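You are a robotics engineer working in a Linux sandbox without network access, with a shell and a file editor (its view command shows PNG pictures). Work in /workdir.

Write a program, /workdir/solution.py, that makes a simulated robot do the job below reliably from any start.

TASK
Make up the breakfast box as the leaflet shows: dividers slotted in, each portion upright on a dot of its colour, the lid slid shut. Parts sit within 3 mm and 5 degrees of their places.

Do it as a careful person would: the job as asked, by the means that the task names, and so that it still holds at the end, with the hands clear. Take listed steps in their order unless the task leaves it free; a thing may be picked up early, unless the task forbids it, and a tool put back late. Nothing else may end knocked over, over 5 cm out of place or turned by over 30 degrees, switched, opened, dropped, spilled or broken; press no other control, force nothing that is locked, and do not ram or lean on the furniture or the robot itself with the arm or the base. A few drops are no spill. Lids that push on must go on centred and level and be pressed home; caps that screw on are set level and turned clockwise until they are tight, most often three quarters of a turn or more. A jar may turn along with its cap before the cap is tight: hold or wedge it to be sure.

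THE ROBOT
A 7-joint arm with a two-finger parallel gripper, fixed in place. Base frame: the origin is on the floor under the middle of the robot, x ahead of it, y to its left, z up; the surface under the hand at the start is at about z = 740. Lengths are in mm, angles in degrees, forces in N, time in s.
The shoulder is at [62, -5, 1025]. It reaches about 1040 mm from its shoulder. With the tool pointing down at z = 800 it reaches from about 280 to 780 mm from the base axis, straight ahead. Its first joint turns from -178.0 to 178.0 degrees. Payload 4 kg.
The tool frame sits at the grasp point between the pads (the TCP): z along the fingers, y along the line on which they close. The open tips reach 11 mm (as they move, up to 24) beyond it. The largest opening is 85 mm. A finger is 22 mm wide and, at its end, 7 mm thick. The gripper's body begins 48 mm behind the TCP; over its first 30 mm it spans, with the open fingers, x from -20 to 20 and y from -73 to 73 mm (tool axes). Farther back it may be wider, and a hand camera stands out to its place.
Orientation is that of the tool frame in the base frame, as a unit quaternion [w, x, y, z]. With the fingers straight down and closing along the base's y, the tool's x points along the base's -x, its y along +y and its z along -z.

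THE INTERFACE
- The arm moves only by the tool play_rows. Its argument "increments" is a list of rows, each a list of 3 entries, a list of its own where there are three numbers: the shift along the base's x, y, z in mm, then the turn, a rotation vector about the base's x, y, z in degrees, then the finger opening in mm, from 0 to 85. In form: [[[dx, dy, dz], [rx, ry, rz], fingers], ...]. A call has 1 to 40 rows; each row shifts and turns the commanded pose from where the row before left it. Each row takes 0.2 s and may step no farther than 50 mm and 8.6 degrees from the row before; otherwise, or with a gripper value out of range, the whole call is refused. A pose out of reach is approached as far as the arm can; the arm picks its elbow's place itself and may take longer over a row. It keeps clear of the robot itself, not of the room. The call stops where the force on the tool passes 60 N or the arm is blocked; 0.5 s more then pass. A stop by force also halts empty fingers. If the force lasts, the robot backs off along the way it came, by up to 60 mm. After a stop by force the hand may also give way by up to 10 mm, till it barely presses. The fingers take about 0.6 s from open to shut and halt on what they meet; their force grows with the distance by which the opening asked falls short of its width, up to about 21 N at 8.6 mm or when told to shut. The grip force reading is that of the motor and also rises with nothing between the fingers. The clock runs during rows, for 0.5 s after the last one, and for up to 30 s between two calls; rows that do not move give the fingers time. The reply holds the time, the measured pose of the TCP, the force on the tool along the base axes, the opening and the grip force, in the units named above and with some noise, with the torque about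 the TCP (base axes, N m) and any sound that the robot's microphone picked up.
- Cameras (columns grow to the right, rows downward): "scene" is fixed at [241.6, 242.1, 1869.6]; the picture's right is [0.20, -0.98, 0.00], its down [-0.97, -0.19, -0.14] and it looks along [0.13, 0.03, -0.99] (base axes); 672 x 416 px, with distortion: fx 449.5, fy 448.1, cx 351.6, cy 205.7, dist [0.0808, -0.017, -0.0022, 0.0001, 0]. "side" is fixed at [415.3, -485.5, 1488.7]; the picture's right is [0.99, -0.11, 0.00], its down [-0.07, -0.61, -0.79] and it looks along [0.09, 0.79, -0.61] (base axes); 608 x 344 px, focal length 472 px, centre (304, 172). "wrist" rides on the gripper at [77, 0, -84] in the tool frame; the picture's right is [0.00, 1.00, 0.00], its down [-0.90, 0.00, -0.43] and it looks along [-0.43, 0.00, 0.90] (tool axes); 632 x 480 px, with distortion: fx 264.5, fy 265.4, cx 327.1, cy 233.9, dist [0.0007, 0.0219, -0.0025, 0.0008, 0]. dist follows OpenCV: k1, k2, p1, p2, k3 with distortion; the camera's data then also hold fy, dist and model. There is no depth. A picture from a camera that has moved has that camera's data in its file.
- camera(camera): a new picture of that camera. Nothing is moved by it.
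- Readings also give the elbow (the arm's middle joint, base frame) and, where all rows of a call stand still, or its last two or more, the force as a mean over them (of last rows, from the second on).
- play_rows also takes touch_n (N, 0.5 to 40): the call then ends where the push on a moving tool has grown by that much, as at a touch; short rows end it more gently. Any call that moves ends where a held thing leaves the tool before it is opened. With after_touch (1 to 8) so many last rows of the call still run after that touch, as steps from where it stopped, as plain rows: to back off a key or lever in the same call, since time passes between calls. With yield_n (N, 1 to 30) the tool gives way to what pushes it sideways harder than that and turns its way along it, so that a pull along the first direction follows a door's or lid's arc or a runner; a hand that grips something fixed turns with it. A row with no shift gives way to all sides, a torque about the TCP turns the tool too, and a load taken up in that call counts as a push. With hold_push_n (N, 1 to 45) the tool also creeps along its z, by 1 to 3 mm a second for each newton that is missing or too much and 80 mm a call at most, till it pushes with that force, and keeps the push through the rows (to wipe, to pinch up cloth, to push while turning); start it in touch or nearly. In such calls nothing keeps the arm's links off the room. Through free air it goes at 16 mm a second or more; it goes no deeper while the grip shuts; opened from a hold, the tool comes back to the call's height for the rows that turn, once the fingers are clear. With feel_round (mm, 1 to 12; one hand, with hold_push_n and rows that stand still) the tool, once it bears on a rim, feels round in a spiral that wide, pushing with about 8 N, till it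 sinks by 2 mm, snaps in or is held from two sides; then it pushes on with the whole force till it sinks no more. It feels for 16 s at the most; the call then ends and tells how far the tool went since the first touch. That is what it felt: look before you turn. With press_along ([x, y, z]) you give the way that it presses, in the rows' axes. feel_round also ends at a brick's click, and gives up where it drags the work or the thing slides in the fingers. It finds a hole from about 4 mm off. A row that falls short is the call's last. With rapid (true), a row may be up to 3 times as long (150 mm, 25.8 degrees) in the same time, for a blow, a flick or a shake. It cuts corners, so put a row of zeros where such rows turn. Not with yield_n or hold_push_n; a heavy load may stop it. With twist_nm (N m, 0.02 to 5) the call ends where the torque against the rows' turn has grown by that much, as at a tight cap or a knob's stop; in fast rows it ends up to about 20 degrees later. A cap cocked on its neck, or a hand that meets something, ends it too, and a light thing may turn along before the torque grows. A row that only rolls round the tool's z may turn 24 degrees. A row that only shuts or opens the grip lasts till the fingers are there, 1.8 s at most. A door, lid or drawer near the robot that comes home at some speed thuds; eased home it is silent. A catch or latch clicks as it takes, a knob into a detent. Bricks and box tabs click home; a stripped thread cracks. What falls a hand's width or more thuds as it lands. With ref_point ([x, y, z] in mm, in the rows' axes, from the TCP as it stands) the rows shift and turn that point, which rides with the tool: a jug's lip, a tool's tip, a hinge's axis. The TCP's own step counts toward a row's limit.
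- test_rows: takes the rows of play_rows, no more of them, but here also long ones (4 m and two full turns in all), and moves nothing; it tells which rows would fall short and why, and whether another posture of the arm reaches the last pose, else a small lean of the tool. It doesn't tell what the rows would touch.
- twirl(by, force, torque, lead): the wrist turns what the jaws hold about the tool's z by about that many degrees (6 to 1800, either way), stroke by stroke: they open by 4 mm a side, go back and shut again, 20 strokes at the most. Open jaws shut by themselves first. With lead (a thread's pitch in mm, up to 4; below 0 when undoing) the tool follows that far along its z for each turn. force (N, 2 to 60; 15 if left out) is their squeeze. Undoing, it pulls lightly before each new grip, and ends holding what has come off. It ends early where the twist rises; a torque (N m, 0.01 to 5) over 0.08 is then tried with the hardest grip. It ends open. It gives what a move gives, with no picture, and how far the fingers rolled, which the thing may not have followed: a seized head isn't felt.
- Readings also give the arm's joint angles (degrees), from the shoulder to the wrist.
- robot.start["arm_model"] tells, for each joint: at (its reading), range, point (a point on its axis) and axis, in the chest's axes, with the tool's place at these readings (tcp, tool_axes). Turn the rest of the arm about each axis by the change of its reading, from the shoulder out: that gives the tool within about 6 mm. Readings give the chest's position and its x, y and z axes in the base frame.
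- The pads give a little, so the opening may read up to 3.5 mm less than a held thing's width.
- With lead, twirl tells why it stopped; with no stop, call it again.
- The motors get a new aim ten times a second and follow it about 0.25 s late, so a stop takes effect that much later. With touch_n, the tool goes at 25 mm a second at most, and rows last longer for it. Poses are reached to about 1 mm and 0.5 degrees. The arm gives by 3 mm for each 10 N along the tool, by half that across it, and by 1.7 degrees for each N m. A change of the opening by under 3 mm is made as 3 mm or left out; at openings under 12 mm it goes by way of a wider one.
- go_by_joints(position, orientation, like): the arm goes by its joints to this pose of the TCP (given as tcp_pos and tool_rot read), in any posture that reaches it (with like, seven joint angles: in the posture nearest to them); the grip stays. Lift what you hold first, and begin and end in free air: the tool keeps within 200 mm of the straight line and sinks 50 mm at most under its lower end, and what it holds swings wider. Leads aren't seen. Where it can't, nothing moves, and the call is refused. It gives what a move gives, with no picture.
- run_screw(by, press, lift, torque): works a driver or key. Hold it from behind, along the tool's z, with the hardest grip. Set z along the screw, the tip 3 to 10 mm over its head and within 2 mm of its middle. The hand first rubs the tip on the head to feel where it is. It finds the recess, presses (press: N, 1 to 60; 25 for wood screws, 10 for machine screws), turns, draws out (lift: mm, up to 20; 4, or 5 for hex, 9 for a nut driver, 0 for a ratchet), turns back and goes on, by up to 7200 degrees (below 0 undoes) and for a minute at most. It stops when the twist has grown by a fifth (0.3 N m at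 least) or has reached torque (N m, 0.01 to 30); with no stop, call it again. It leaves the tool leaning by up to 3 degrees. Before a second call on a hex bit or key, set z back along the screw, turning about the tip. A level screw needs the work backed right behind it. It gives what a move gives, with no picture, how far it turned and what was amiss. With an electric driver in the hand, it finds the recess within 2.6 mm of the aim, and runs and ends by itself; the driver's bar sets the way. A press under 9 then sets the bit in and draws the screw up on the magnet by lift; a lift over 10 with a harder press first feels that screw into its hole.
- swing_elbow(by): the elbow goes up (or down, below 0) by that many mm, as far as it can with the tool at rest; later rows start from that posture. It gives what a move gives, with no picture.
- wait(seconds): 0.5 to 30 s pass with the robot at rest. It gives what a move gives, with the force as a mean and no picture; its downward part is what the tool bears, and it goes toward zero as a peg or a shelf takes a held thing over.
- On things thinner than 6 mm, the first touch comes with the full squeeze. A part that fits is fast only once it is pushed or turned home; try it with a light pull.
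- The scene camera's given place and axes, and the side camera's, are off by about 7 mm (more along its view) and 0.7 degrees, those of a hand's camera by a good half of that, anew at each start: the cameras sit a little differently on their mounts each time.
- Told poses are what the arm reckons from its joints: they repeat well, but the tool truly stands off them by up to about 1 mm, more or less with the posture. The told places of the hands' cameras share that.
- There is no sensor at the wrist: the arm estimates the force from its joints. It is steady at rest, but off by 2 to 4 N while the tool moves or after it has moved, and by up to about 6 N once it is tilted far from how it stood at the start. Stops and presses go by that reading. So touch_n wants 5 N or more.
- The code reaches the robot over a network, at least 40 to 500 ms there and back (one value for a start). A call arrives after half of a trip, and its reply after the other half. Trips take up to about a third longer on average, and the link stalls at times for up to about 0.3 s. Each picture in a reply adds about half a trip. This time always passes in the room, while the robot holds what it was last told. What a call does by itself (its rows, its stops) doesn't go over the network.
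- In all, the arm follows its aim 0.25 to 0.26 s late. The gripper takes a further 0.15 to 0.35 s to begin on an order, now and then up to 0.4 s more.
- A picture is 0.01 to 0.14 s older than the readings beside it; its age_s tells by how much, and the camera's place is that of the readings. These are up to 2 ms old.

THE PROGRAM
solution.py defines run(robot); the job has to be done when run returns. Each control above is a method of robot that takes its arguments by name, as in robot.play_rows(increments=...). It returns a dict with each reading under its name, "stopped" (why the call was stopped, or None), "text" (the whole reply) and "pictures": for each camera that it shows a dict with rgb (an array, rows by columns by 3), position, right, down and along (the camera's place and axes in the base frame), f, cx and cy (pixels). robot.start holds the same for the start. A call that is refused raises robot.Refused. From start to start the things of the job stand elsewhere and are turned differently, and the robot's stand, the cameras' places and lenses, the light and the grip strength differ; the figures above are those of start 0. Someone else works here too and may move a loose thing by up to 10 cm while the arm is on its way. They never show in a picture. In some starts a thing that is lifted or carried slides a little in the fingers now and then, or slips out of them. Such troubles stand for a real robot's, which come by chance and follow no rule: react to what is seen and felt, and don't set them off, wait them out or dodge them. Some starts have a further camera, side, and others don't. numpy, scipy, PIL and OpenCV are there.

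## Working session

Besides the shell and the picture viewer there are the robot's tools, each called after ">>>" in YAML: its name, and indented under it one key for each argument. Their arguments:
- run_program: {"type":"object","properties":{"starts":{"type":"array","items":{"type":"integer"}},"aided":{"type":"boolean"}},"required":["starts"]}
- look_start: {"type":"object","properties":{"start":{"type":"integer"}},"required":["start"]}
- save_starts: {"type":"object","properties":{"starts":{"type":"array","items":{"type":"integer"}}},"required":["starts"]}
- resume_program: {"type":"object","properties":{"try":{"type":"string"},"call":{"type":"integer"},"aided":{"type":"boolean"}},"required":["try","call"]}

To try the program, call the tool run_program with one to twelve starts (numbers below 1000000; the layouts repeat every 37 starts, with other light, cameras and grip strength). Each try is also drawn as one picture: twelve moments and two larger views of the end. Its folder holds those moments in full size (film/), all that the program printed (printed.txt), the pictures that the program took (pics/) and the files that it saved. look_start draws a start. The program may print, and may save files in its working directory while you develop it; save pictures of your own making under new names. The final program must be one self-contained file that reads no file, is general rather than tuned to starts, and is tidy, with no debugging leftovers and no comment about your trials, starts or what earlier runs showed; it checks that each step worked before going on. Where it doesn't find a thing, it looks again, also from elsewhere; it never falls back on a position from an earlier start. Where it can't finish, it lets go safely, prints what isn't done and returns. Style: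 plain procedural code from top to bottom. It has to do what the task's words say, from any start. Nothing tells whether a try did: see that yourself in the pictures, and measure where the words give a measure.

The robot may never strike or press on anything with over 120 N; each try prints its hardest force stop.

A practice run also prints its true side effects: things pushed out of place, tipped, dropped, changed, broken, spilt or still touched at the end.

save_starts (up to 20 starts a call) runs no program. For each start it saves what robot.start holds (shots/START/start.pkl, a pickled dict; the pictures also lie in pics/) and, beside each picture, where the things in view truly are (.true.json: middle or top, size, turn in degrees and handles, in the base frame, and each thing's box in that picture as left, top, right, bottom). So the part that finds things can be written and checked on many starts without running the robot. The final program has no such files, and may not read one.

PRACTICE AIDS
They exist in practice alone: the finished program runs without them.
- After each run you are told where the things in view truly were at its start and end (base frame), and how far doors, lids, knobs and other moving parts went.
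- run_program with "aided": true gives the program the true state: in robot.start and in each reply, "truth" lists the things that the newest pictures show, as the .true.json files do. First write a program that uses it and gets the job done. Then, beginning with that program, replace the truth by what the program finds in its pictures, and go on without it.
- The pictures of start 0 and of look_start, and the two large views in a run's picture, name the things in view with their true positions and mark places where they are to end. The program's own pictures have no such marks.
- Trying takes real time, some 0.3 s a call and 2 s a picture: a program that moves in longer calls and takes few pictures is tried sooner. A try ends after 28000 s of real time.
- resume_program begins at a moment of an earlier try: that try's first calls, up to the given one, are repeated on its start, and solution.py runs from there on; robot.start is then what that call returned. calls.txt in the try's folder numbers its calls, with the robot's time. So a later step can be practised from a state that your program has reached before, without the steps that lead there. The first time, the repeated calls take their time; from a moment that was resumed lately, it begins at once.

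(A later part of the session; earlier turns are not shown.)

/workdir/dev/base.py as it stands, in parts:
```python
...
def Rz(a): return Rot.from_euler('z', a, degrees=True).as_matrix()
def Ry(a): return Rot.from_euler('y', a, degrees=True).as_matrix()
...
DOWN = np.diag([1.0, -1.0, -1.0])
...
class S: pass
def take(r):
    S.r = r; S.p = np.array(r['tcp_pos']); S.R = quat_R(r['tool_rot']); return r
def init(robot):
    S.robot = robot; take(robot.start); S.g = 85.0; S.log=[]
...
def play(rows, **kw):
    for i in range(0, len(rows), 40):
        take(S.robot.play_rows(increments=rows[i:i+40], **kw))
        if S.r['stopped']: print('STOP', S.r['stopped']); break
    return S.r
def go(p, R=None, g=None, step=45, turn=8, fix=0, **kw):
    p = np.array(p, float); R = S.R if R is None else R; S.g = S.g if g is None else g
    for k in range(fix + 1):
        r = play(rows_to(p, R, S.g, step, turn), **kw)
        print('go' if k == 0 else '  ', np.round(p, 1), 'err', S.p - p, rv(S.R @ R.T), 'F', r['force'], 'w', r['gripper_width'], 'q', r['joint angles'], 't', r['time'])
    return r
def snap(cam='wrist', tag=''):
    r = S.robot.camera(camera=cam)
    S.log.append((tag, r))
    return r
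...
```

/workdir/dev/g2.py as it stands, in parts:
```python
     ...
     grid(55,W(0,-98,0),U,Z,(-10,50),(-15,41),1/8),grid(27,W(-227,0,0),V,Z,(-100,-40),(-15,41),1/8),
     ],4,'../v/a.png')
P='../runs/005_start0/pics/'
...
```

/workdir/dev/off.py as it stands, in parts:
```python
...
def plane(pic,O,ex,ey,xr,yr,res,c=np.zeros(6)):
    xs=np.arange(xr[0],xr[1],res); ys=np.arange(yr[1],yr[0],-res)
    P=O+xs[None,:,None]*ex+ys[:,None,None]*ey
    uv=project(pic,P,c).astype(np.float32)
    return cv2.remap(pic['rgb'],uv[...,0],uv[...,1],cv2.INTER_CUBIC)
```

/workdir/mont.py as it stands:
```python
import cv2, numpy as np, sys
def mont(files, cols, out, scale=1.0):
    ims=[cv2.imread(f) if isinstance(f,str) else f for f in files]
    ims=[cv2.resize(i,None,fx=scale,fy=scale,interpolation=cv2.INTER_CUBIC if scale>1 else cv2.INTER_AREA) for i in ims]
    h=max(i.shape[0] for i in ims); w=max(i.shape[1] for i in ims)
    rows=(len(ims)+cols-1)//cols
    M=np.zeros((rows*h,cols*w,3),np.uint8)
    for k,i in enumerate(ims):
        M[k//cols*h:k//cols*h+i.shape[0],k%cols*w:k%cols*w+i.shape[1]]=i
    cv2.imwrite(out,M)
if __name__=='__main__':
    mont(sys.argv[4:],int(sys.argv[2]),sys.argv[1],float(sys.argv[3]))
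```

```bash
cd /workdir; grep -v '^go' $(ls -d runs/* | tail -1)/printed.txt | cut -c1-170
```

```text
wait [-0.42 -1.13 -0.3 ] [-0.09 -0.21 -0.03] [1.1, -0.6, -0.2] 85.1 0.1 5.3 None
wait [-0.42 -1.13 -0.4 ] [-0.09 -0.21 -0.03] [1.2, -0.6, -0.3] 85.1 0.1 6.5 None
wait [-0.42 -1.13 -0.3 ] [-0.09 -0.21 -0.03] [1.1, -0.6, -0.3] 85.1 0.1 7.6 None
wait [-0.42 -1.13 -0.3 ] [-0.09 -0.21 -0.03] [1.1, -0.6, -0.5] 85.1 0.0 8.7 None
move [-0.16 -0.7  -1.  ] [0.15 0.06 0.08] [0.5, -1.1, 0.1] 85.1 0.1 9.9 None
  wait [ 0.13 -0.56 -0.8 ] [ 0.06 -0.15 -0.03] [0.8, -1.0, 0.3] 85.1 0.0 11.1 None
  wait [ 0.06 -0.63 -0.9 ] [ 0.06 -0.15 -0.03] [0.9, -1.2, 0.3] 85.1 0.1 12.2 None
  wait [ 0.06 -0.63 -0.9 ] [ 0.06 -0.15 -0.03] [0.8, -1.3, 0.4] 85.1 0.1 13.6 None
move [ 0.49 -0.91 -0.4 ] [-0.28 -0.38 -0.03] [0.1, -0.5, -0.5] 85.1 0.1 14.8 None
  wait [-0.14 -0.98 -0.4 ] [ 0.06 -0.15 -0.03] [0.0, -0.3, -0.5] 85.1 0.0 15.9 None
  wait [-0.14 -0.98 -0.4 ] [ 0.06 -0.15 -0.03] [0.1, 0.0, -0.4] 85.1 0.1 17.1 None
  wait [-0.14 -0.98 -0.4 ] [ 0.06 -0.15 -0.03] [-0.3, -0.1, -0.2] 85.1 0.0 18.2 None
move [-0.21 -1.3  -0.3 ] [ 0.12 -0.3  -0.03] [0.5, -0.7, -0.3] 85.1 0.1 19.4 None
  wait [-0.07 -1.02 -0.8 ] [-0.09 -0.21 -0.03] [0.6, -0.4, -0.4] 85.1 0.1 20.6 None
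  wait [-0.07 -1.02 -0.7 ] [-0.09 -0.21 -0.03] [0.7, -0.4, -0.5] 85.1 0.0 21.7 None
  wait [-0.07 -1.02 -0.7 ] [-0.09 -0.21 -0.03] [0.5, -0.3, -0.5] 85.1 0.1 23.0 None
move [ 0.   -1.41 -1.  ] [-0.15 -0.06 -0.03] [0.3, -0.8, 0.0] 85.1 0.0 24.2 None
  wait [ 0.07 -1.2  -0.5 ] [-0.09 -0.21 -0.03] [0.4, -0.4, -0.3] 85.1 0.0 25.3 None
  wait [ 0.07 -1.2  -0.7 ] [-0.09 -0.21 -0.03] [0.4, -0.5, -0.1] 85.1 0.0 26.4 None
  wait [ 0.07 -1.2  -0.6 ] [-0.09 -0.21 -0.03] [0.4, -0.4, 0.0] 85.1 0.1 27.6 None
move [-0.35 -1.34 -0.6 ] [-0.04 -0.11 -0.03] [-0.2, -0.2, -0.1] 85.1 0.1 28.8 None
  wait [-0.14 -1.13 -0.2 ] [-0.09 -0.21 -0.03] [-0.4, -0.2, 0.2] 85.1 0.0 29.9 None
  wait [-0.07 -1.2  -0.3 ] [-0.09 -0.21 -0.03] [-0.1, -0.3, 0.1] 85.1 0.2 31.0 None
  wait [-0.14 -1.13 -0.3 ] [-0.09 -0.21 -0.03] [-0.2, -0.2, 0.0] 85.1 0.0 32.2 None
move [ 0.07 -0.91 -0.5 ] [-0.09 -0.21 -0.03] [0.6, -1.3, -0.9] 85.1 0.0 33.4 None
  wait [ 0.07 -1.2  -0.3 ] [-0.04 -0.11 -0.03] [0.5, -1.4, -0.9] 85.1 0.1 34.5 None
  wait [ 0.07 -1.2  -0.4 ] [-0.04 -0.11 -0.03] [0.5, -1.4, -0.8] 85.1 0.1 35.6 None
  wait [ 0.07 -1.2  -0.4 ] [-0.04 -0.11 -0.03] [0.4, -1.5, -0.9] 85.1 0.1 36.8 None
small [-0.43 -1.2  -0.4 ] [-0.09 -0.21 -0.03] [0.4, -1.4, -0.9] 85.1 0.0 37.6 None
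small [ 0.56 -0.84 -0.5 ] [-0.04 -0.11 -0.03] [0.1, -1.7, -1.1] 85.1 0.1 38.5 None
small [-0.09 -0.84 -0.6 ] [-0.09 -0.21 -0.03] [0.2, -1.6, -1.0] 85.1 0.1 39.3 None
small [ 0.34 -0.77 -0.6 ] [-0.04 -0.11 -0.03] [0.1, -1.5, -1.1] 85.1 0.1 40.1 None
small [-0.5  -1.13 -0.6 ] [-0.09 -0.21  0.08] [-0.2, -1.7, -1.1] 85.1 0.1 40.9 None
small [ 0.21 -1.06 -0.4 ] [-0.04 -0.11 -0.03] [-0.1, -1.7, -0.8] 85.1 0.0 41.8 None
small [-0.42 -0.49 -0.3 ] [-0.09 -0.21  0.08] [-0.2, -1.5, -1.2] 85.1 0.0 42.6 None
small [-0.21 -0.92 -0.4 ] [-0.09 -0.21 -0.03] [-0.3, -1.4, -1.0] 85.1 0.0 43.4 None
small [ 0.29 -0.64 -0.5 ] [-0.04 -0.11 -0.03] [-0.3, -1.8, -0.8] 85.1 0.1 44.2 None
small [-0.7  -0.58 -0.3 ] [-0.04 -0.11  0.08] [-0.4, -1.4, -1.0] 85.1 0.1 45.1 None
small [ 0.15 -1.07 -0.9 ] [-0.09 -0.21 -0.03] [-0.7, -0.7, -1.0] 85.1 0.0 45.9 None
small [-0.42 -1.27 -0.6 ] [-0.04 -0.11 -0.03] [-0.4, -1.0, -0.9] 85.1 0.0 46.7 None
small [-0.28 -0.77 -0.5 ] [-0.04 -0.11 -0.03] [-0.2, -1.0, -1.1] 85.1 0.1 47.5 None
STOP stopped in row 9: the force on the tool changed by as much as was asked; the commanded pose now lies on the row's line, as far along as the tool got
0 772.5 [0.3, -1.7, 0.2] stopped in row 9: the force on the tool changed by as much as was asked; the commanded pose now lies on the row's line, as far along as the tool 
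    772.5 [0.2, -1.0, -0.8]
STOP stopped in row 9: the force on the tool changed by as much as was asked; the commanded pose now lies on the row's line, as far along as the tool got
20 772.7 [-0.7, -1.6, 0.9] stopped in row 9: the force on the tool changed by as much as was asked; the commanded pose now lies on the row's line, as far along as the too
    772.8 [-0.9, -0.6, 0.0]
STOP stopped in row 10: the force on the tool changed by as much as was asked; the commanded pose now lies on the row's line, as far along as the tool got
40 771.0 [-0.4, -1.1, 1.7] stopped in row 10: the force on the tool changed by as much as was asked; the commanded pose now lies on the row's line, as far along as the to
    771.0 [-0.5, -0.3, 0.7]
STOP stopped in row 10: the force on the tool changed by as much as was asked; the commanded pose now lies on the row's line, as far along as the tool got
60 767.7 [1.1, -1.2, 1.1] stopped in row 10: the force on the tool changed by as much as was asked; the commanded pose now lies on the row's line, as far along as the too
    767.8 [0.9, -1.2, 0.4]
STOP stopped in row 12: the force on the tool changed by as much as was asked; the commanded pose now lies on the row's line, as far along as the tool got
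85 759.6 [-0.5, -0.4, 2.1] stopped in row 12: the force on the tool changed by as much as was asked; the commanded pose now lies on the row's line, as far along as the to
    759.7 [-0.5, -0.6, 1.7]
time: 80.8
tcp_pos: [87.2, 524.8, 759.6]
tool_rot: [0.0, 0.923, -0.384, 0.001]
force: [-0.5, -0.4, 2.1]
wrist_torque: [-0.26, 0.07, -0.01]
gripper_width: 85.1
grasp_force: 0.7
joint angles: [90.1, 48.6, 5.4, 89.6, -6.0, 42.2, -127.3]
elbow: [64.9, 316.0, 1302.7]
joints allow a turn about the tool's z of: [70.0, -360.0]
chest position: [-0.0, 0.0, 1025.0]
chest axes: [[1.0, 0.0, 0.0], [0.0, 1.0, 0.0], [0.0, 0.0, 1.0]]
stopped in row 12: the force on the tool changed by as much as was asked; the commanded pose now lies on the row's line, as far along as the tool got
STOP stopped in row 10: the force on the tool changed by as much as was asked; the commanded pose now lies on the row's line, as far along as the tool got
(0, 0) 778.4 [-0.8, -0.6, -0.1] stopped in row 10: the force on the tool changed by as much as was asked; the commanded pose now lies on the row's line, as far along as t
    778.4 [-0.6, -0.9, -0.4]
STOP stopped in row 15: the force on the tool changed by as much as was asked; the commanded pose now lies on the row's line, as far along as the tool got
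(0, 66) 840.9 [0.2, -1.4, 0.8] stopped in row 15: the force on the tool changed by as much as was asked; the commanded pose now lies on the row's line, as far along as th
    840.9 [0.3, -1.5, 1.7]
STOP stopped in row 20: the force on the tool changed by as much as was asked; the commanded pose now lies on the row's line, as far along as the tool got
(162, 0) 830.5 [-0.2, -0.6, 0.9] stopped in row 20: the force on the tool changed by as much as was asked; the commanded pose now lies on the row's line, as far along as 
    830.5 [-0.4, -0.7, 1.3]
```

```bash
cd /workdir
cat > dev/e1.py <<'E'
def run(robot):
    init(robot)
    A = Rz(-45); O = np.array([439.7, 455.5, 755])
    W = lambda x, y, z: O + A @ np.array([x, y, z])
    def T(yaw=0, tilt=0): return A @ Rz(yaw) @ DOWN @ Ry(tilt)
    go(W(0, 0, 150), T(90), g=38)
    for yaw, g, tip in ((90, 38, 22.2), (45, 38, 22.2), (0, 38, 22.2)):
        go(W(-100, 15, 120), T(yaw), g=g)
        for h in (55, 42, 37, 32, 27, 22, 17):
            y = 15 if yaw == 90 else (-5 if yaw==45 else 0)
            if yaw == 0 and h < 37: y = 22
            go(W(-112 if yaw else -130, y, h + tip), T(yaw))
            r = play([[(A @ [-1.5, 0, 0]).tolist(), [0, 0, 0], g]] * 25, touch_n=5)
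            take(robot.wait(seconds=0.5))
            print('RES', yaw, 62 - h, (S.p - O) @ A + [158, 0, 0], np.array(S.r['force']) @ A, S.r['gripper_width'])
            go(S.p + A @ [10, 0, 0])
        go(W(-100, 15, 120), T(yaw), g=g)
    go(W(0, -60, 245), T(90), g=85); snap()
E
cat dev/base.py dev/e1.py > solution.py
```

```text
(no output)
```

>>> run_program:
  starts: [0]

```text
start 0: the program ran to its end; ended at 174 s after 93 calls; force stops 0; side effects: none; picture: runs/007_start0/film.png
truly, at the start (base frame, mm): long divider middle [371.0, 385.0, 770.0], turned -45.0 degrees; short divider middle [139.0, 653.0, 770.0], turned 45.0 degrees; short divider middle [169.0, 623.0, 770.0], turned 45.0 degrees; short divider middle [199.0, 593.0, 770.0], turned 45.0 degrees; short divider middle [229.0, 564.0, 770.0], turned 45.0 degrees; strawberry jam jar middle [757.0, 62.0, 759.0], turned -130.0 degrees; marmalade jar middle [769.0, 214.0, 772.0], turned 84.0 degrees; plum jam jar middle [473.0, 84.0, 772.0], turned -92.0 degrees; nut spread jar middle [516.0, 136.0, 772.0], turned -19.0 degrees; biscuit roll middle [523.0, 45.0, 772.0], turned -140.0 degrees; green tea tin middle [833.0, 160.0, 762.0], turned 0.0 degrees; ground coffee tin middle [695.0, 179.0, 771.0], turned -130.0 degrees; creamer tub middle [581.0, 107.0, 769.0], turned -167.0 degrees; creamer tub middle [614.0, 273.0, 769.0], turned 114.0 degrees; sugar drum middle [552.0, 201.0, 769.0], turned 122.0 degrees; sliding lid middle [304.0, 318.0, 760.0], turned -45.0 degrees
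truly, at the end (base frame, mm): long divider middle [371.0, 385.0, 770.0], turned -45.0 degrees; short divider middle [139.0, 653.0, 770.0], turned 45.0 degrees; short divider middle [169.0, 623.0, 770.0], turned 45.0 degrees; short divider middle [199.0, 593.0, 770.0], turned 45.0 degrees; short divider middle [229.0, 564.0, 770.0], turned 45.0 degrees; strawberry jam jar middle [757.0, 62.0, 759.0], turned -130.0 degrees; marmalade jar middle [769.0, 214.0, 772.0], turned 84.0 degrees; plum jam jar middle [473.0, 84.0, 772.0], turned -92.0 degrees; nut spread jar middle [516.0, 136.0, 772.0], turned -19.0 degrees; biscuit roll middle [523.0, 45.0, 772.0], turned -140.0 degrees; green tea tin middle [833.0, 160.0, 762.0], turned 0.0 degrees; ground coffee tin middle [695.0, 179.0, 771.0], turned -130.0 degrees; creamer tub middle [581.0, 107.0, 769.0], turned -167.0 degrees; creamer tub middle [614.0, 273.0, 769.0], turned 114.0 degrees; sugar drum middle [552.0, 201.0, 769.0], turned 122.0 degrees; sliding lid middle [304.0, 318.0, 760.0], turned -45.0 degrees
stopped in row 25: the force on the tool changed by as much as was asked; the commanded pose now lies on the row's line, as far along as the tool got
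RES 0 25 [-7.68 -0.49 58.9 ] [ 0.99 -0.57 -0.1 ] 38.1
go [329.3 565.2 813.9] err [ 0.73 -0.03  1.  ] [ 0.    0.   -0.11] F [0.3, -0.9, -0.8] w 38.1 q [68.0, 55.1, 8.4, 61.8, -7.7, 63.6, -104.8] t 138.8
go [363.3 563.  809.2] err [-0.43 -0.28 -0.9 ] [-0.04 -0.11  0.08] F [0.3, -1.1, -0.8] w 38.1 q [65.1, 57.4, 8.4, 57.9, -7.7, 65.2, -102.3] t 139.7
STOP stopped in row 24: the force on the tool changed by as much as was asked; the commanded pose now lies on the row's line, as far along as the tool got
RES 0 30 [-4.   21.99 53.3 ] [ 1.34 -0.21 -1.1 ] 38.1
go [347.8 578.5 808.3] err [-0.17 -0.23  0.4 ] [0. 0. 0.] F [0.1, -0.8, -1.1] w 38.1 q [67.0, 58.4, 8.7, 55.5, -7.8, 66.6, -104.3] t 147.3
go [363.3 563.  804.2] err [ 0.37 -0.18 -0.2 ] [-0.02  0.26  0.33] F [1.5, -1.5, -0.3] w 38.1 q [64.8, 57.8, 8.2, 57.9, -7.9, 64.9, -101.7] t 148.3
RES 0 35 [-7.53 22.56 49.6 ] [ 3.68 -0.28 -0.1 ] 38.1
go [345.7 581.4 804.6] err [-3.17  1.97 -0.7 ] [0.19 0.17 0.11] F [-0.8, -0.8, -1.8] w 38.1 q [67.2, 59.2, 8.4, 54.9, -8.1, 66.6, -104.3] t 155.8
go [363.3 563.  799.2] err [ 0.17 -0.58  0.2 ] [ 0.02 -0.26 -0.13] F [-1.5, -0.9, -1.8] w 38.1 q [65.2, 57.9, 8.5, 58.8, -7.9, 63.7, -102.2] t 156.8
STOP stopped in row 25: the force on the tool changed by as much as was asked; the commanded pose now lies on the row's line, as far along as the tool got
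RES 0 40 [-7.39 22.98 44.6 ] [ 0.92  0.49 -1.  ] 38.1
go [346.1 581.6 799.6] err [-1.07 -0.63 -0.5 ] [0.15 0.06 0.  ] F [0.0, 0.0, -1.5] w 38.1 q [67.3, 59.0, 8.7, 56.1, -8.1, 65.1, -104.5] t 164.7
go [363.3 563.  794.2] err [-0.43  1.72  3.9 ] [ 0.36 -0.03  0.08] F [-1.6, 0.8, 3.5] w 38.1 q [65.1, 58.0, 8.4, 58.6, -8.2, 63.5, -101.9] t 165.5
STOP stopped in row 5: the force on the tool changed by as much as was asked; the commanded pose now lies on the row's line, as far along as the tool got
RES 0 45 [26.41 23.12 43.1 ] [ 0.49 -0.92 -1.6 ] 37.6
go [370.1 557.8 798.1] err [ 0.43 -0.33  0.2 ] [ 0.06 -0.15 -0.11] F [-1.1, -1.7, -1.0] w 38.1 q [64.4, 57.6, 8.6, 59.6, -8.1, 62.8, -101.5] t 169.0
go [379.6 536.8 875. ] err [-0.1   0.08 -1.3 ] [-0.11  0.04  0.23] F [0.1, -0.6, -1.0] w 38.1 q [62.9, 51.3, 8.9, 58.2, -7.3, 71.0, -99.7] t 170.8
go [ 397.3  413.1 1000. ] err [-0.57  0.43 -0.2 ] [ 0.15 -0.06 -0.23] F [0.3, -0.4, -1.0] w 85.1 q [43.8, 33.3, -12.5, 70.1, 7.0, 77.2, -11.1] t 173.8
```

```bash
cd /workdir; grep RES $(ls -d runs/* | tail -1)/printed.txt | cut -c1-170; cd dev; cat > g3.py <<'E'
from off import *
import sys; sys.path.append('..'); from mont import mont
ims=[]
for s in (0,2,5,13):
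    d=pickle.load(open(f'../shots/{s}/start.pkl','rb'))
    ld=json.load(open(f'../shots/{s}/pics/000_scene.true.json'))['things'][0]
    A=Rz(ld['yaw']); O=np.array(ld['centre'])*[1,1,0]+A@[0,98,742]
    im=plane(d['pictures']['scene'],O,A[:,0],A[:,1],(-800,1000),(-800,600),2)[:,:,::-1].copy()
    for u in range(-800,1000,100):
        cv2.putText(im,str(u),((u+800)//2-10,12),0,.35,(0,0,255))
        for v in range(-800,600,100): cv2.circle(im,((u+800)//2,(600-v)//2),1,(0,0,255),-1)
    for v in range(-800,600,100): cv2.putText(im,str(v),(0,(600-v)//2),0,.35,(0,0,255))
    ims.append(im)
mont(ims,2,'../v/a.png')
E
python3 g3.py
```

```text
RES 90 7 [28.1  15.77 78.4 ] [ 3.11 -1.56  0.5 ] 38.1
RES 90 20 [31.5  15.63 64.2 ] [ 0.57 -0.71 -0.6 ] 38.1
RES 90 25 [29.73 14.85 59.7 ] [ 0.14 -0.28  0.8 ] 38.1
RES 90 30 [27.54 15.2  53.9 ] [ 1.06 -1.06 -0.4 ] 37.6
RES 90 35 [26.83 15.49 49.8 ] [ 1.77  0.35 -0.7 ] 37.6
RES 90 40 [27.61 15.84 46.1 ] [ 1.2  -1.48  3.5 ] 38.1
RES 90 45 [38.64 15.84 40.8 ] [ 0.64 -0.78  0.8 ] 38.1
RES 45 7 [18.91 -5.16 77.6 ] [ 2.19 -0.07  0.6 ] 37.6
RES 45 20 [16.79 -5.59 64.1 ] [ 0.92 -0.64 -0.3 ] 38.1
RES 45 25 [19.05 -4.45 58.4 ] [ 0.92 -0.35 -1.1 ] 38.1
RES 45 30 [18.35 -5.16 53.5 ] [ 2.76 -0.49  1.3 ] 37.6
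RES 45 35 [14.88 -4.53 49.6 ] [ 0.78  0.64 -0.7 ] 37.6
RES 45 40 [16.23 -4.88 44.9 ] [ 0.57 -1.41  0.2 ] 38.1
RES 45 45 [21.88 -4.6  40.4 ] [ 1.84 -0.57  2.1 ] 37.6
RES 0 7 [-7.68  0.78 78.2 ] [ 3.54 -0.14 -0.2 ] 37.6
RES 0 20 [-7.6   0.57 63.7 ] [ 4.17 -1.06 -0.6 ] 38.1
RES 0 25 [-7.68 -0.49 58.9 ] [ 0.99 -0.57 -0.1 ] 38.1
RES 0 30 [-4.   21.99 53.3 ] [ 1.34 -0.21 -1.1 ] 38.1
RES 0 35 [-7.53 22.56 49.6 ] [ 3.68 -0.28 -0.1 ] 38.1
RES 0 40 [-7.39 22.98 44.6 ] [ 0.92  0.49 -1.  ] 38.1
RES 0 45 [26.41 23.12 43.1 ] [ 0.49 -0.92 -1.6 ] 37.6
```

View /workdir/v/a.png

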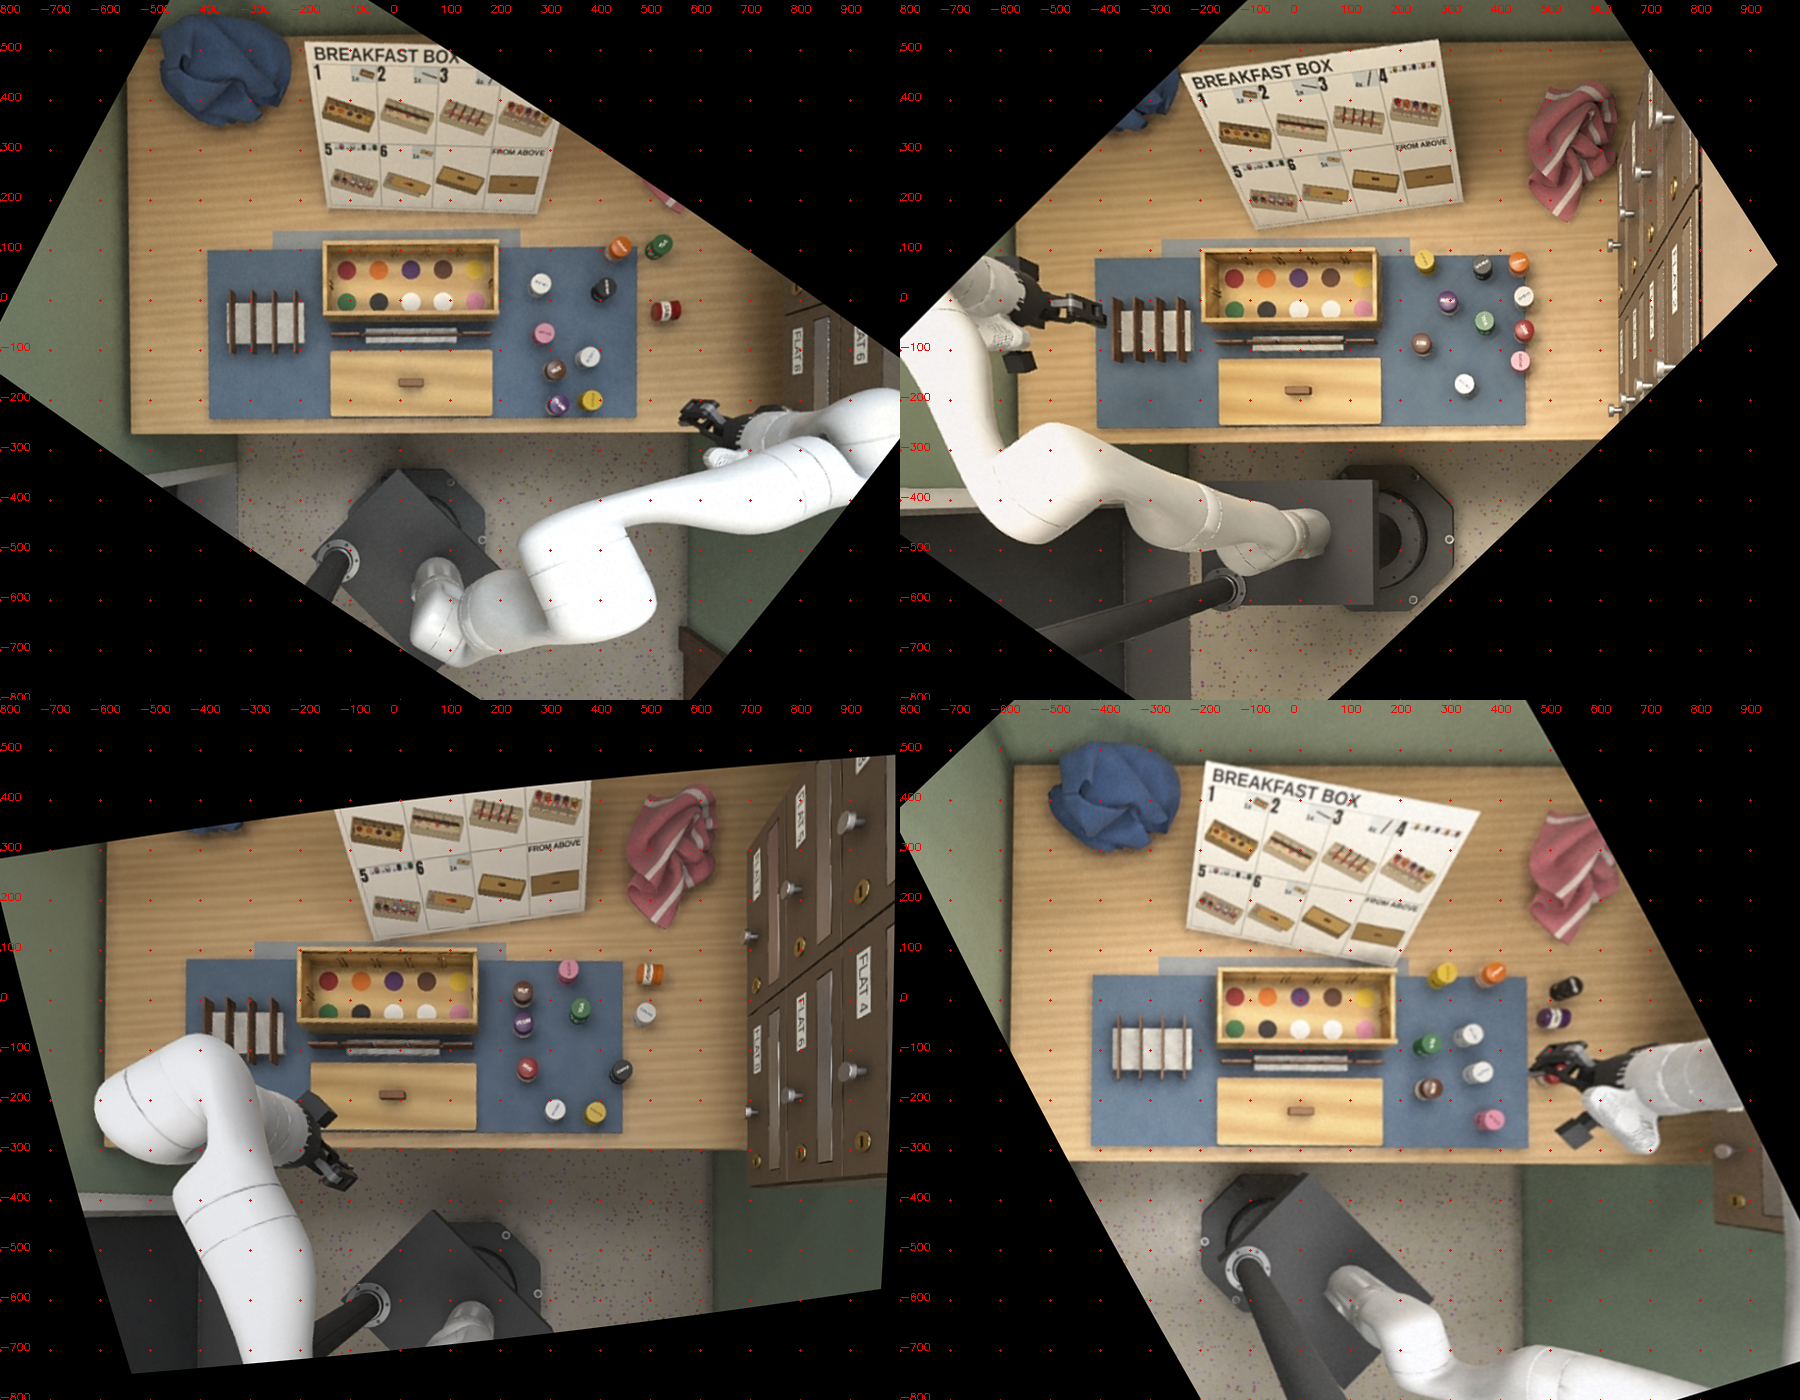

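```bash
cd /workdir; R=runs/007_start0; python3 mont.py v/a.png 2 1.3 runs/005_start0/pics/006_wrist.png $(ls $R/pics/*wrist.png | tail -1); grep -c STOP $R/printed.txt; grep -B1 RES $R/printed.txt | grep -v '^--' | cut -c1-60 | paste - - | cut -c1-130
```

```text
18
STOP stopped in row 15: the force on the tool changed by as 	RES 90 7 [28.1  15.77 78.4 ] [ 3.11 -1.56  0.5 ] 38.1
STOP stopped in row 13: the force on the tool changed by as 	RES 90 20 [31.5  15.63 64.2 ] [ 0.57 -0.71 -0.6 ] 38.1
STOP stopped in row 15: the force on the tool changed by as 	RES 90 25 [29.73 14.85 59.7 ] [ 0.14 -0.28  0.8 ] 38.1
STOP stopped in row 16: the force on the tool changed by as 	RES 90 30 [27.54 15.2  53.9 ] [ 1.06 -1.06 -0.4 ] 37.6
STOP stopped in row 16: the force on the tool changed by as 	RES 90 35 [26.83 15.49 49.8 ] [ 1.77  0.35 -0.7 ] 37.6
STOP stopped in row 15: the force on the tool changed by as 	RES 90 40 [27.61 15.84 46.1 ] [ 1.2  -1.48  3.5 ] 38.1
STOP stopped in row 8: the force on the tool changed by as m	RES 90 45 [38.64 15.84 40.8 ] [ 0.64 -0.78  0.8 ] 38.1
STOP stopped in row 22: the force on the tool changed by as 	RES 45 7 [18.91 -5.16 77.6 ] [ 2.19 -0.07  0.6 ] 37.6
STOP stopped in row 23: the force on the tool changed by as 	RES 45 20 [16.79 -5.59 64.1 ] [ 0.92 -0.64 -0.3 ] 38.1
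STOP stopped in row 21: the force on the tool changed by as 	RES 45 25 [19.05 -4.45 58.4 ] [ 0.92 -0.35 -1.1 ] 38.1
STOP stopped in row 21: the force on the tool changed by as 	RES 45 30 [18.35 -5.16 53.5 ] [ 2.76 -0.49  1.3 ] 37.6
STOP stopped in row 24: the force on the tool changed by as 	RES 45 35 [14.88 -4.53 49.6 ] [ 0.78  0.64 -0.7 ] 37.6
STOP stopped in row 23: the force on the tool changed by as 	RES 45 40 [16.23 -4.88 44.9 ] [ 0.57 -1.41  0.2 ] 38.1
STOP stopped in row 18: the force on the tool changed by as 	RES 45 45 [21.88 -4.6  40.4 ] [ 1.84 -0.57  2.1 ] 37.6
go [347.8 547.4 832.2] err [1.02 0.08 0.8 ] [ 0.04  0.11 -0.	RES 0 7 [-7.68  0.78 78.2 ] [ 3.54 -0.14 -0.2 ] 37.6
go [347.8 547.4 819.2] err [ 1.02 -0.72 -0.4 ] [ 0.    0.   	RES 0 20 [-7.6   0.57 63.7 ] [ 4.17 -1.06 -0.6 ] 38.1
STOP stopped in row 25: the force on the tool changed by as 	RES 0 25 [-7.68 -0.49 58.9 ] [ 0.99 -0.57 -0.1 ] 38.1
STOP stopped in row 24: the force on the tool changed by as 	RES 0 30 [-4.   21.99 53.3 ] [ 1.34 -0.21 -1.1 ] 38.1
go [363.3 563.  804.2] err [ 0.37 -0.18 -0.2 ] [-0.02  0.26 	RES 0 35 [-7.53 22.56 49.6 ] [ 3.68 -0.28 -0.1 ] 38.1
STOP stopped in row 25: the force on the tool changed by as 	RES 0 40 [-7.39 22.98 44.6 ] [ 0.92  0.49 -1.  ] 38.1
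STOP stopped in row 5: the force on the tool changed by as m	RES 0 45 [26.41 23.12 43.1 ] [ 0.49 -0.92 -1.6 ] 37.6
```

View /workdir/v/a.png

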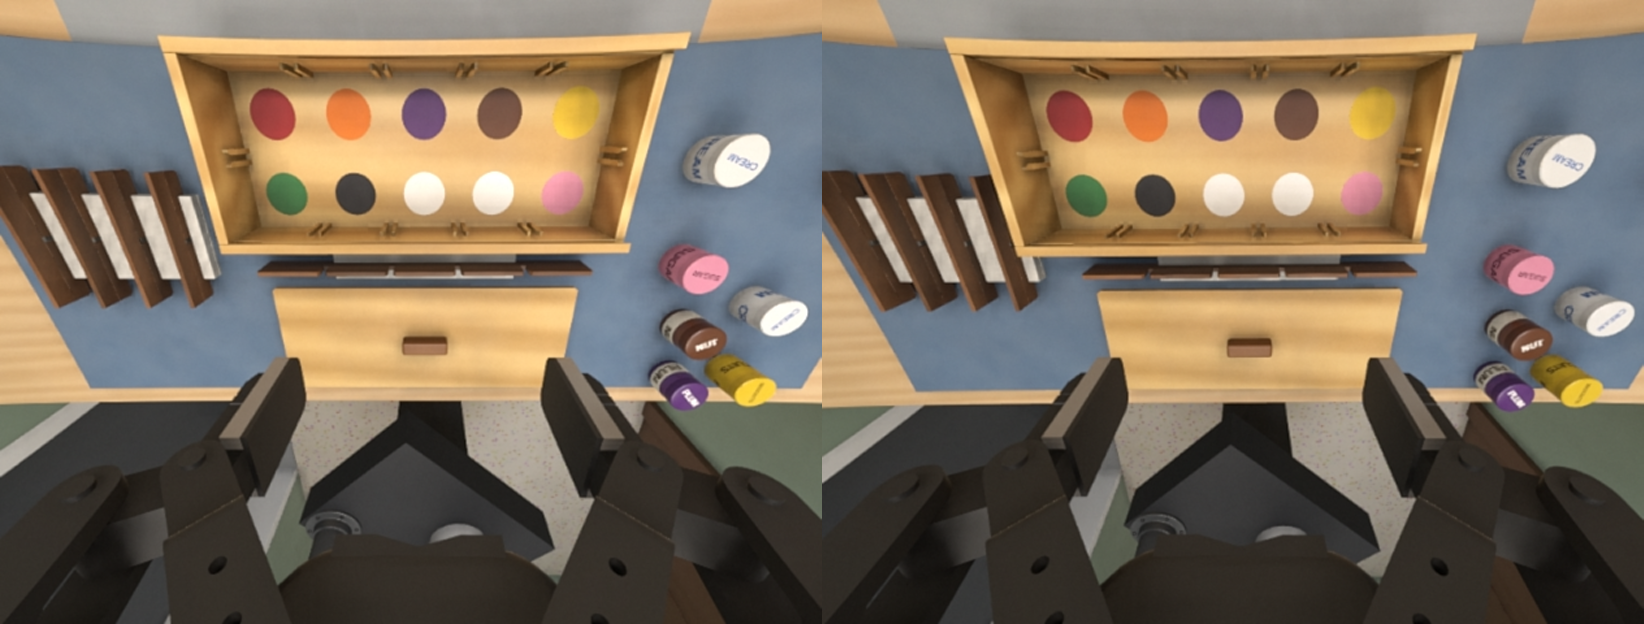

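```bash
cd /workdir
cat > dev/e1.py <<'E'
def run(robot):
    init(robot)
    A = Rz(-45); O = np.array([439.7, 455.5, 755])
    W = lambda x, y, z: O + A @ np.array([x, y, z])
    def T(yaw=0, tilt=0): return A @ Rz(yaw) @ DOWN @ Ry(tilt)
    go(W(0, 0, 150), T(90), g=38)
    g, tip = 38, 22.2
    for yaw, ds in ((90, (7, 30, 40, 50, 60)), (45, (7, 20, 30, 35, 40, 45)), (0, (3, 7, 12, 17, 22, 30, 35, 40, 45, 55))):
        go(W(-380, -355, 100), T(yaw), g=g)
        y = -355 if yaw == 0 else -335
        for d in ds:
            go(W(-380, y, -15 - d + tip), T(yaw))
            r = play([[(A @ [0, 1.5, 0]).tolist(), [0, 0, 0], g]] * 36, touch_n=5)
            take(robot.wait(seconds=0.5))
            q = (S.p - O) @ A
            print('RES', yaw, d, q, np.array(S.r['force']) @ A, S.r['gripper_width'])
            y = q[1] - 20
            go(S.p + A @ [0, -20, 0])
        go(W(-380, -355, 100), T(yaw), g=g)
E
cat dev/base.py dev/e1.py > solution.py
```

```text
(no output)
```

>>> run_program:
  starts: [0]

```text
start 0: the program ran to its end; ended at 162 s after 91 calls; force stops 0; side effects: none; picture: runs/008_start0/film.png
truly, at the start (base frame, mm): long divider middle [371.0, 385.0, 770.0], turned -45.0 degrees; short divider middle [139.0, 653.0, 770.0], turned 45.0 degrees; short divider middle [169.0, 623.0, 770.0], turned 45.0 degrees; short divider middle [199.0, 593.0, 770.0], turned 45.0 degrees; short divider middle [229.0, 564.0, 770.0], turned 45.0 degrees; strawberry jam jar middle [757.0, 62.0, 759.0], turned -130.0 degrees; marmalade jar middle [769.0, 214.0, 772.0], turned 84.0 degrees; plum jam jar middle [473.0, 84.0, 772.0], turned -92.0 degrees; nut spread jar middle [516.0, 136.0, 772.0], turned -19.0 degrees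; biscuit roll middle [523.0, 45.0, 772.0], turned -140.0 degrees; green tea tin middle [833.0, 160.0, 762.0], turned 0.0 degrees; ground coffee tin middle [695.0, 179.0, 771.0], turned -130.0 degrees; creamer tub middle [581.0, 107.0, 769.0], turned -167.0 degrees; creamer tub middle [614.0, 273.0, 769.0], turned 114.0 degrees; sugar drum middle [552.0, 201.0, 769.0], turned 122.0 degrees; sliding lid middle [304.0, 318.0, 760.0], turned -45.0 degrees
truly, at the end (base frame, mm): long divider middle [371.0, 385.0, 770.0], turned -45.0 degrees; short divider middle [139.0, 653.0, 770.0], turned 45.0 degrees; short divider middle [169.0, 623.0, 770.0], turned 45.0 degrees; short divider middle [199.0, 593.0, 770.0], turned 45.0 degrees; short divider middle [229.0, 564.0, 770.0], turned 45.0 degrees; strawberry jam jar middle [757.0, 62.0, 759.0], turned -130.0 degrees; marmalade jar middle [769.0, 214.0, 772.0], turned 84.0 degrees; plum jam jar middle [473.0, 84.0, 772.0], turned -92.0 degrees; nut spread jar middle [516.0, 136.0, 772.0], turned -19.0 degrees; biscuit roll middle [523.0, 45.0, 772.0], turned -140.0 degrees; green tea tin middle [833.0, 160.0, 762.0], turned 0.0 degrees; ground coffee tin middle [695.0, 179.0, 771.0], turned -130.0 degrees; creamer tub middle [581.0, 107.0, 769.0], turned -167.0 degrees; creamer tub middle [614.0, 273.0, 769.0], turned 114.0 degrees; sugar drum middle [552.0, 201.0, 769.0], turned 122.0 degrees; sliding lid middle [304.0, 318.0, 760.0], turned -45.0 degrees
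 tool changed by as much as was asked; the commanded pose now lies on the row's line, as far along as the tool got
RES 0 30 [-380.35 -326.05  -22.9 ] [-1.7  -1.98 -1.3 ] 37.6
go [-73.9 479.8 732.1] err [0.54 0.04 0.2 ] [ 0.11 -0.04  0.04] F [0.8, -0.2, 0.1] w 38.1 q [104.2, 49.2, -1.9, 95.9, 2.7, 34.8, -152.5] t 134.5
go [-73.7 479.5 727.2] err [ 0.09 -0.11 -0.1 ] [ 0.    0.   -0.28] F [0.3, -1.6, 0.0] w 37.6 q [104.2, 49.8, -1.8, 96.1, 2.4, 34.2, -152.7] t 135.3
STOP stopped in row 17: the force on the tool changed by as much as was asked; the commanded pose now lies on the row's line, as far along as the tool got
RES 0 35 [-380.85 -326.68  -27.7 ] [-0.21 -2.9  -0.2 ] 37.2
go [-74.7 479.7 727.3] err [0.74 0.14 0.3 ] [ 0.15  0.06 -0.  ] F [0.0, -0.3, -0.3] w 38.1 q [104.6, 49.7, -1.4, 96.1, 2.0, 34.1, -152.5] t 141.2
go [-74.1 479.1 722.2] err [ 0.24 -0.16 -0.7 ] [0.   0.   0.23] F [0.8, -0.4, -0.1] w 38.1 q [104.5, 50.4, -1.6, 96.1, 2.1, 33.6, -152.1] t 142.0
STOP stopped in row 14: the force on the tool changed by as much as was asked; the commanded pose now lies on the row's line, as far along as the tool got
RES 0 40 [-380.35 -329.58  -32.3 ] [ 1.77 -0.49  2.  ] 38.1
go [-76.4 477.3 722.7] err [ 0.94 -0.66 -1.8 ] [-0.15 -0.06 -0.  ] F [0.0, -0.2, -0.1] w 38.1 q [105.0, 50.4, -1.1, 96.4, 1.7, 33.3, -152.1] t 147.6
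go [-76.2 477.  717.2] err [-0.81 -0.31  1.  ] [-0.11  0.04  0.23] F [0.2, -0.4, -0.4] w 38.1 q [105.1, 50.7, -1.2, 96.3, 1.6, 33.1, -152.1] t 148.5
STOP stopped in row 11: the force on the tool changed by as much as was asked; the commanded pose now lies on the row's line, as far along as the tool got
RES 0 45 [-380.49 -336.94  -36.4 ] [ 1.06 -0.78  1.4 ] 38.1
go [-81.7 472.2 718.6] err [ 0.44  0.04 -0.9 ] [-0.11  0.04  0.15] F [0.7, -0.7, 0.9] w 38.1 q [106.1, 50.5, -0.8, 97.1, 1.3, 32.5, -152.5] t 153.3
go [-81.4 471.8 707.2] err [-0.41 -0.31  0.6 ] [-0.04 -0.11 -0.28] F [1.1, -0.7, -0.1] w 38.1 q [106.2, 51.6, -0.6, 97.1, 0.9, 31.3, -152.7] t 154.2
STOP stopped in row 11: the force on the tool changed by as much as was asked; the commanded pose now lies on the row's line, as far along as the tool got
RES 0 55 [-380.92 -346.13  -47.6 ] [ 0.92 -2.62 -1.  ] 37.6
go [-88.5 466.  707.4] err [1.54 0.14 0.3 ] [0. 0. 0.] F [0.6, 0.9, -0.3] w 38.1 q [107.1, 51.3, -0.3, 98.1, 0.5, 30.6, -153.0] t 158.9
go [-80.  473.2 855. ] err [-0.98 -0.38 -1.2 ] [-0.17  0.19 -0.18] F [0.8, -0.1, -0.7] w 38.1 q [102.8, 36.8, -5.6, 92.6, 4.2, 50.9, -155.1] t 161.6
```

```bash
cd /workdir; grep RES $(ls -d runs/* | tail -1)/printed.txt | cut -c1-170
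```

```text
RES 90 7 [-379.79 -304.41    1.  ] [ 0.92 -1.77 -1.5 ] 38.1
RES 90 30 [-381.06 -304.69  -22.3 ] [ 0.28 -0.71  0.1 ] 38.1
RES 90 40 [-380.21 -306.11  -32.4 ] [-0.21  0.21 -1.1 ] 37.6
RES 90 50 [-379.65 -307.1   -43.  ] [ 1.27 -0.42 -0.6 ] 38.1
RES 90 60 [-380.28 -307.59  -52.4 ] [ 1.13 -1.7  -0.4 ] 38.1
RES 45 7 [-380.35 -319.82    0.3 ] [ 0.57 -3.96 -1.3 ] 37.2
RES 45 20 [-380.56 -321.17  -12.1 ] [ 0.64 -1.91  0.6 ] 37.6
RES 45 30 [-380.42 -321.17  -23.3 ] [ 1.13 -1.56 -0.8 ] 37.6
RES 45 35 [-380.64 -321.95  -27.5 ] [ 0.07 -1.2  -1.8 ] 37.6
RES 45 40 [-380.64 -323.08  -31.8 ] [ 1.2  -0.78  2.3 ] 37.6
RES 45 45 [-380.49 -329.02  -36.3 ] [ 1.27 -1.41  2.7 ] 37.6
RES 0 3 [-380.49 -311.06    5.3 ] [ 0.92 -3.46  0.8 ] 38.7
RES 0 7 [-380.64 -307.1    -0.6 ] [ 0.   -2.97  0.1 ] 40.0
RES 0 12 [-379.65 -325.34   -4.7 ] [ 0.35 -3.04  0.4 ] 37.2
RES 0 17 [-380.07 -325.76   -9.3 ] [-0.21 -2.62 -1.1 ] 37.6
RES 0 22 [-379.5  -325.76  -15.2 ] [ 0.71 -3.11 -0.9 ] 37.2
RES 0 30 [-380.35 -326.05  -22.9 ] [-1.7  -1.98 -1.3 ] 37.6
RES 0 35 [-380.85 -326.68  -27.7 ] [-0.21 -2.9  -0.2 ] 37.2
RES 0 40 [-380.35 -329.58  -32.3 ] [ 1.77 -0.49  2.  ] 38.1
RES 0 45 [-380.49 -336.94  -36.4 ] [ 1.06 -0.78  1.4 ] 38.1
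RES 0 55 [-380.92 -346.13  -47.6 ] [ 0.92 -2.62 -1.  ] 37.6
```

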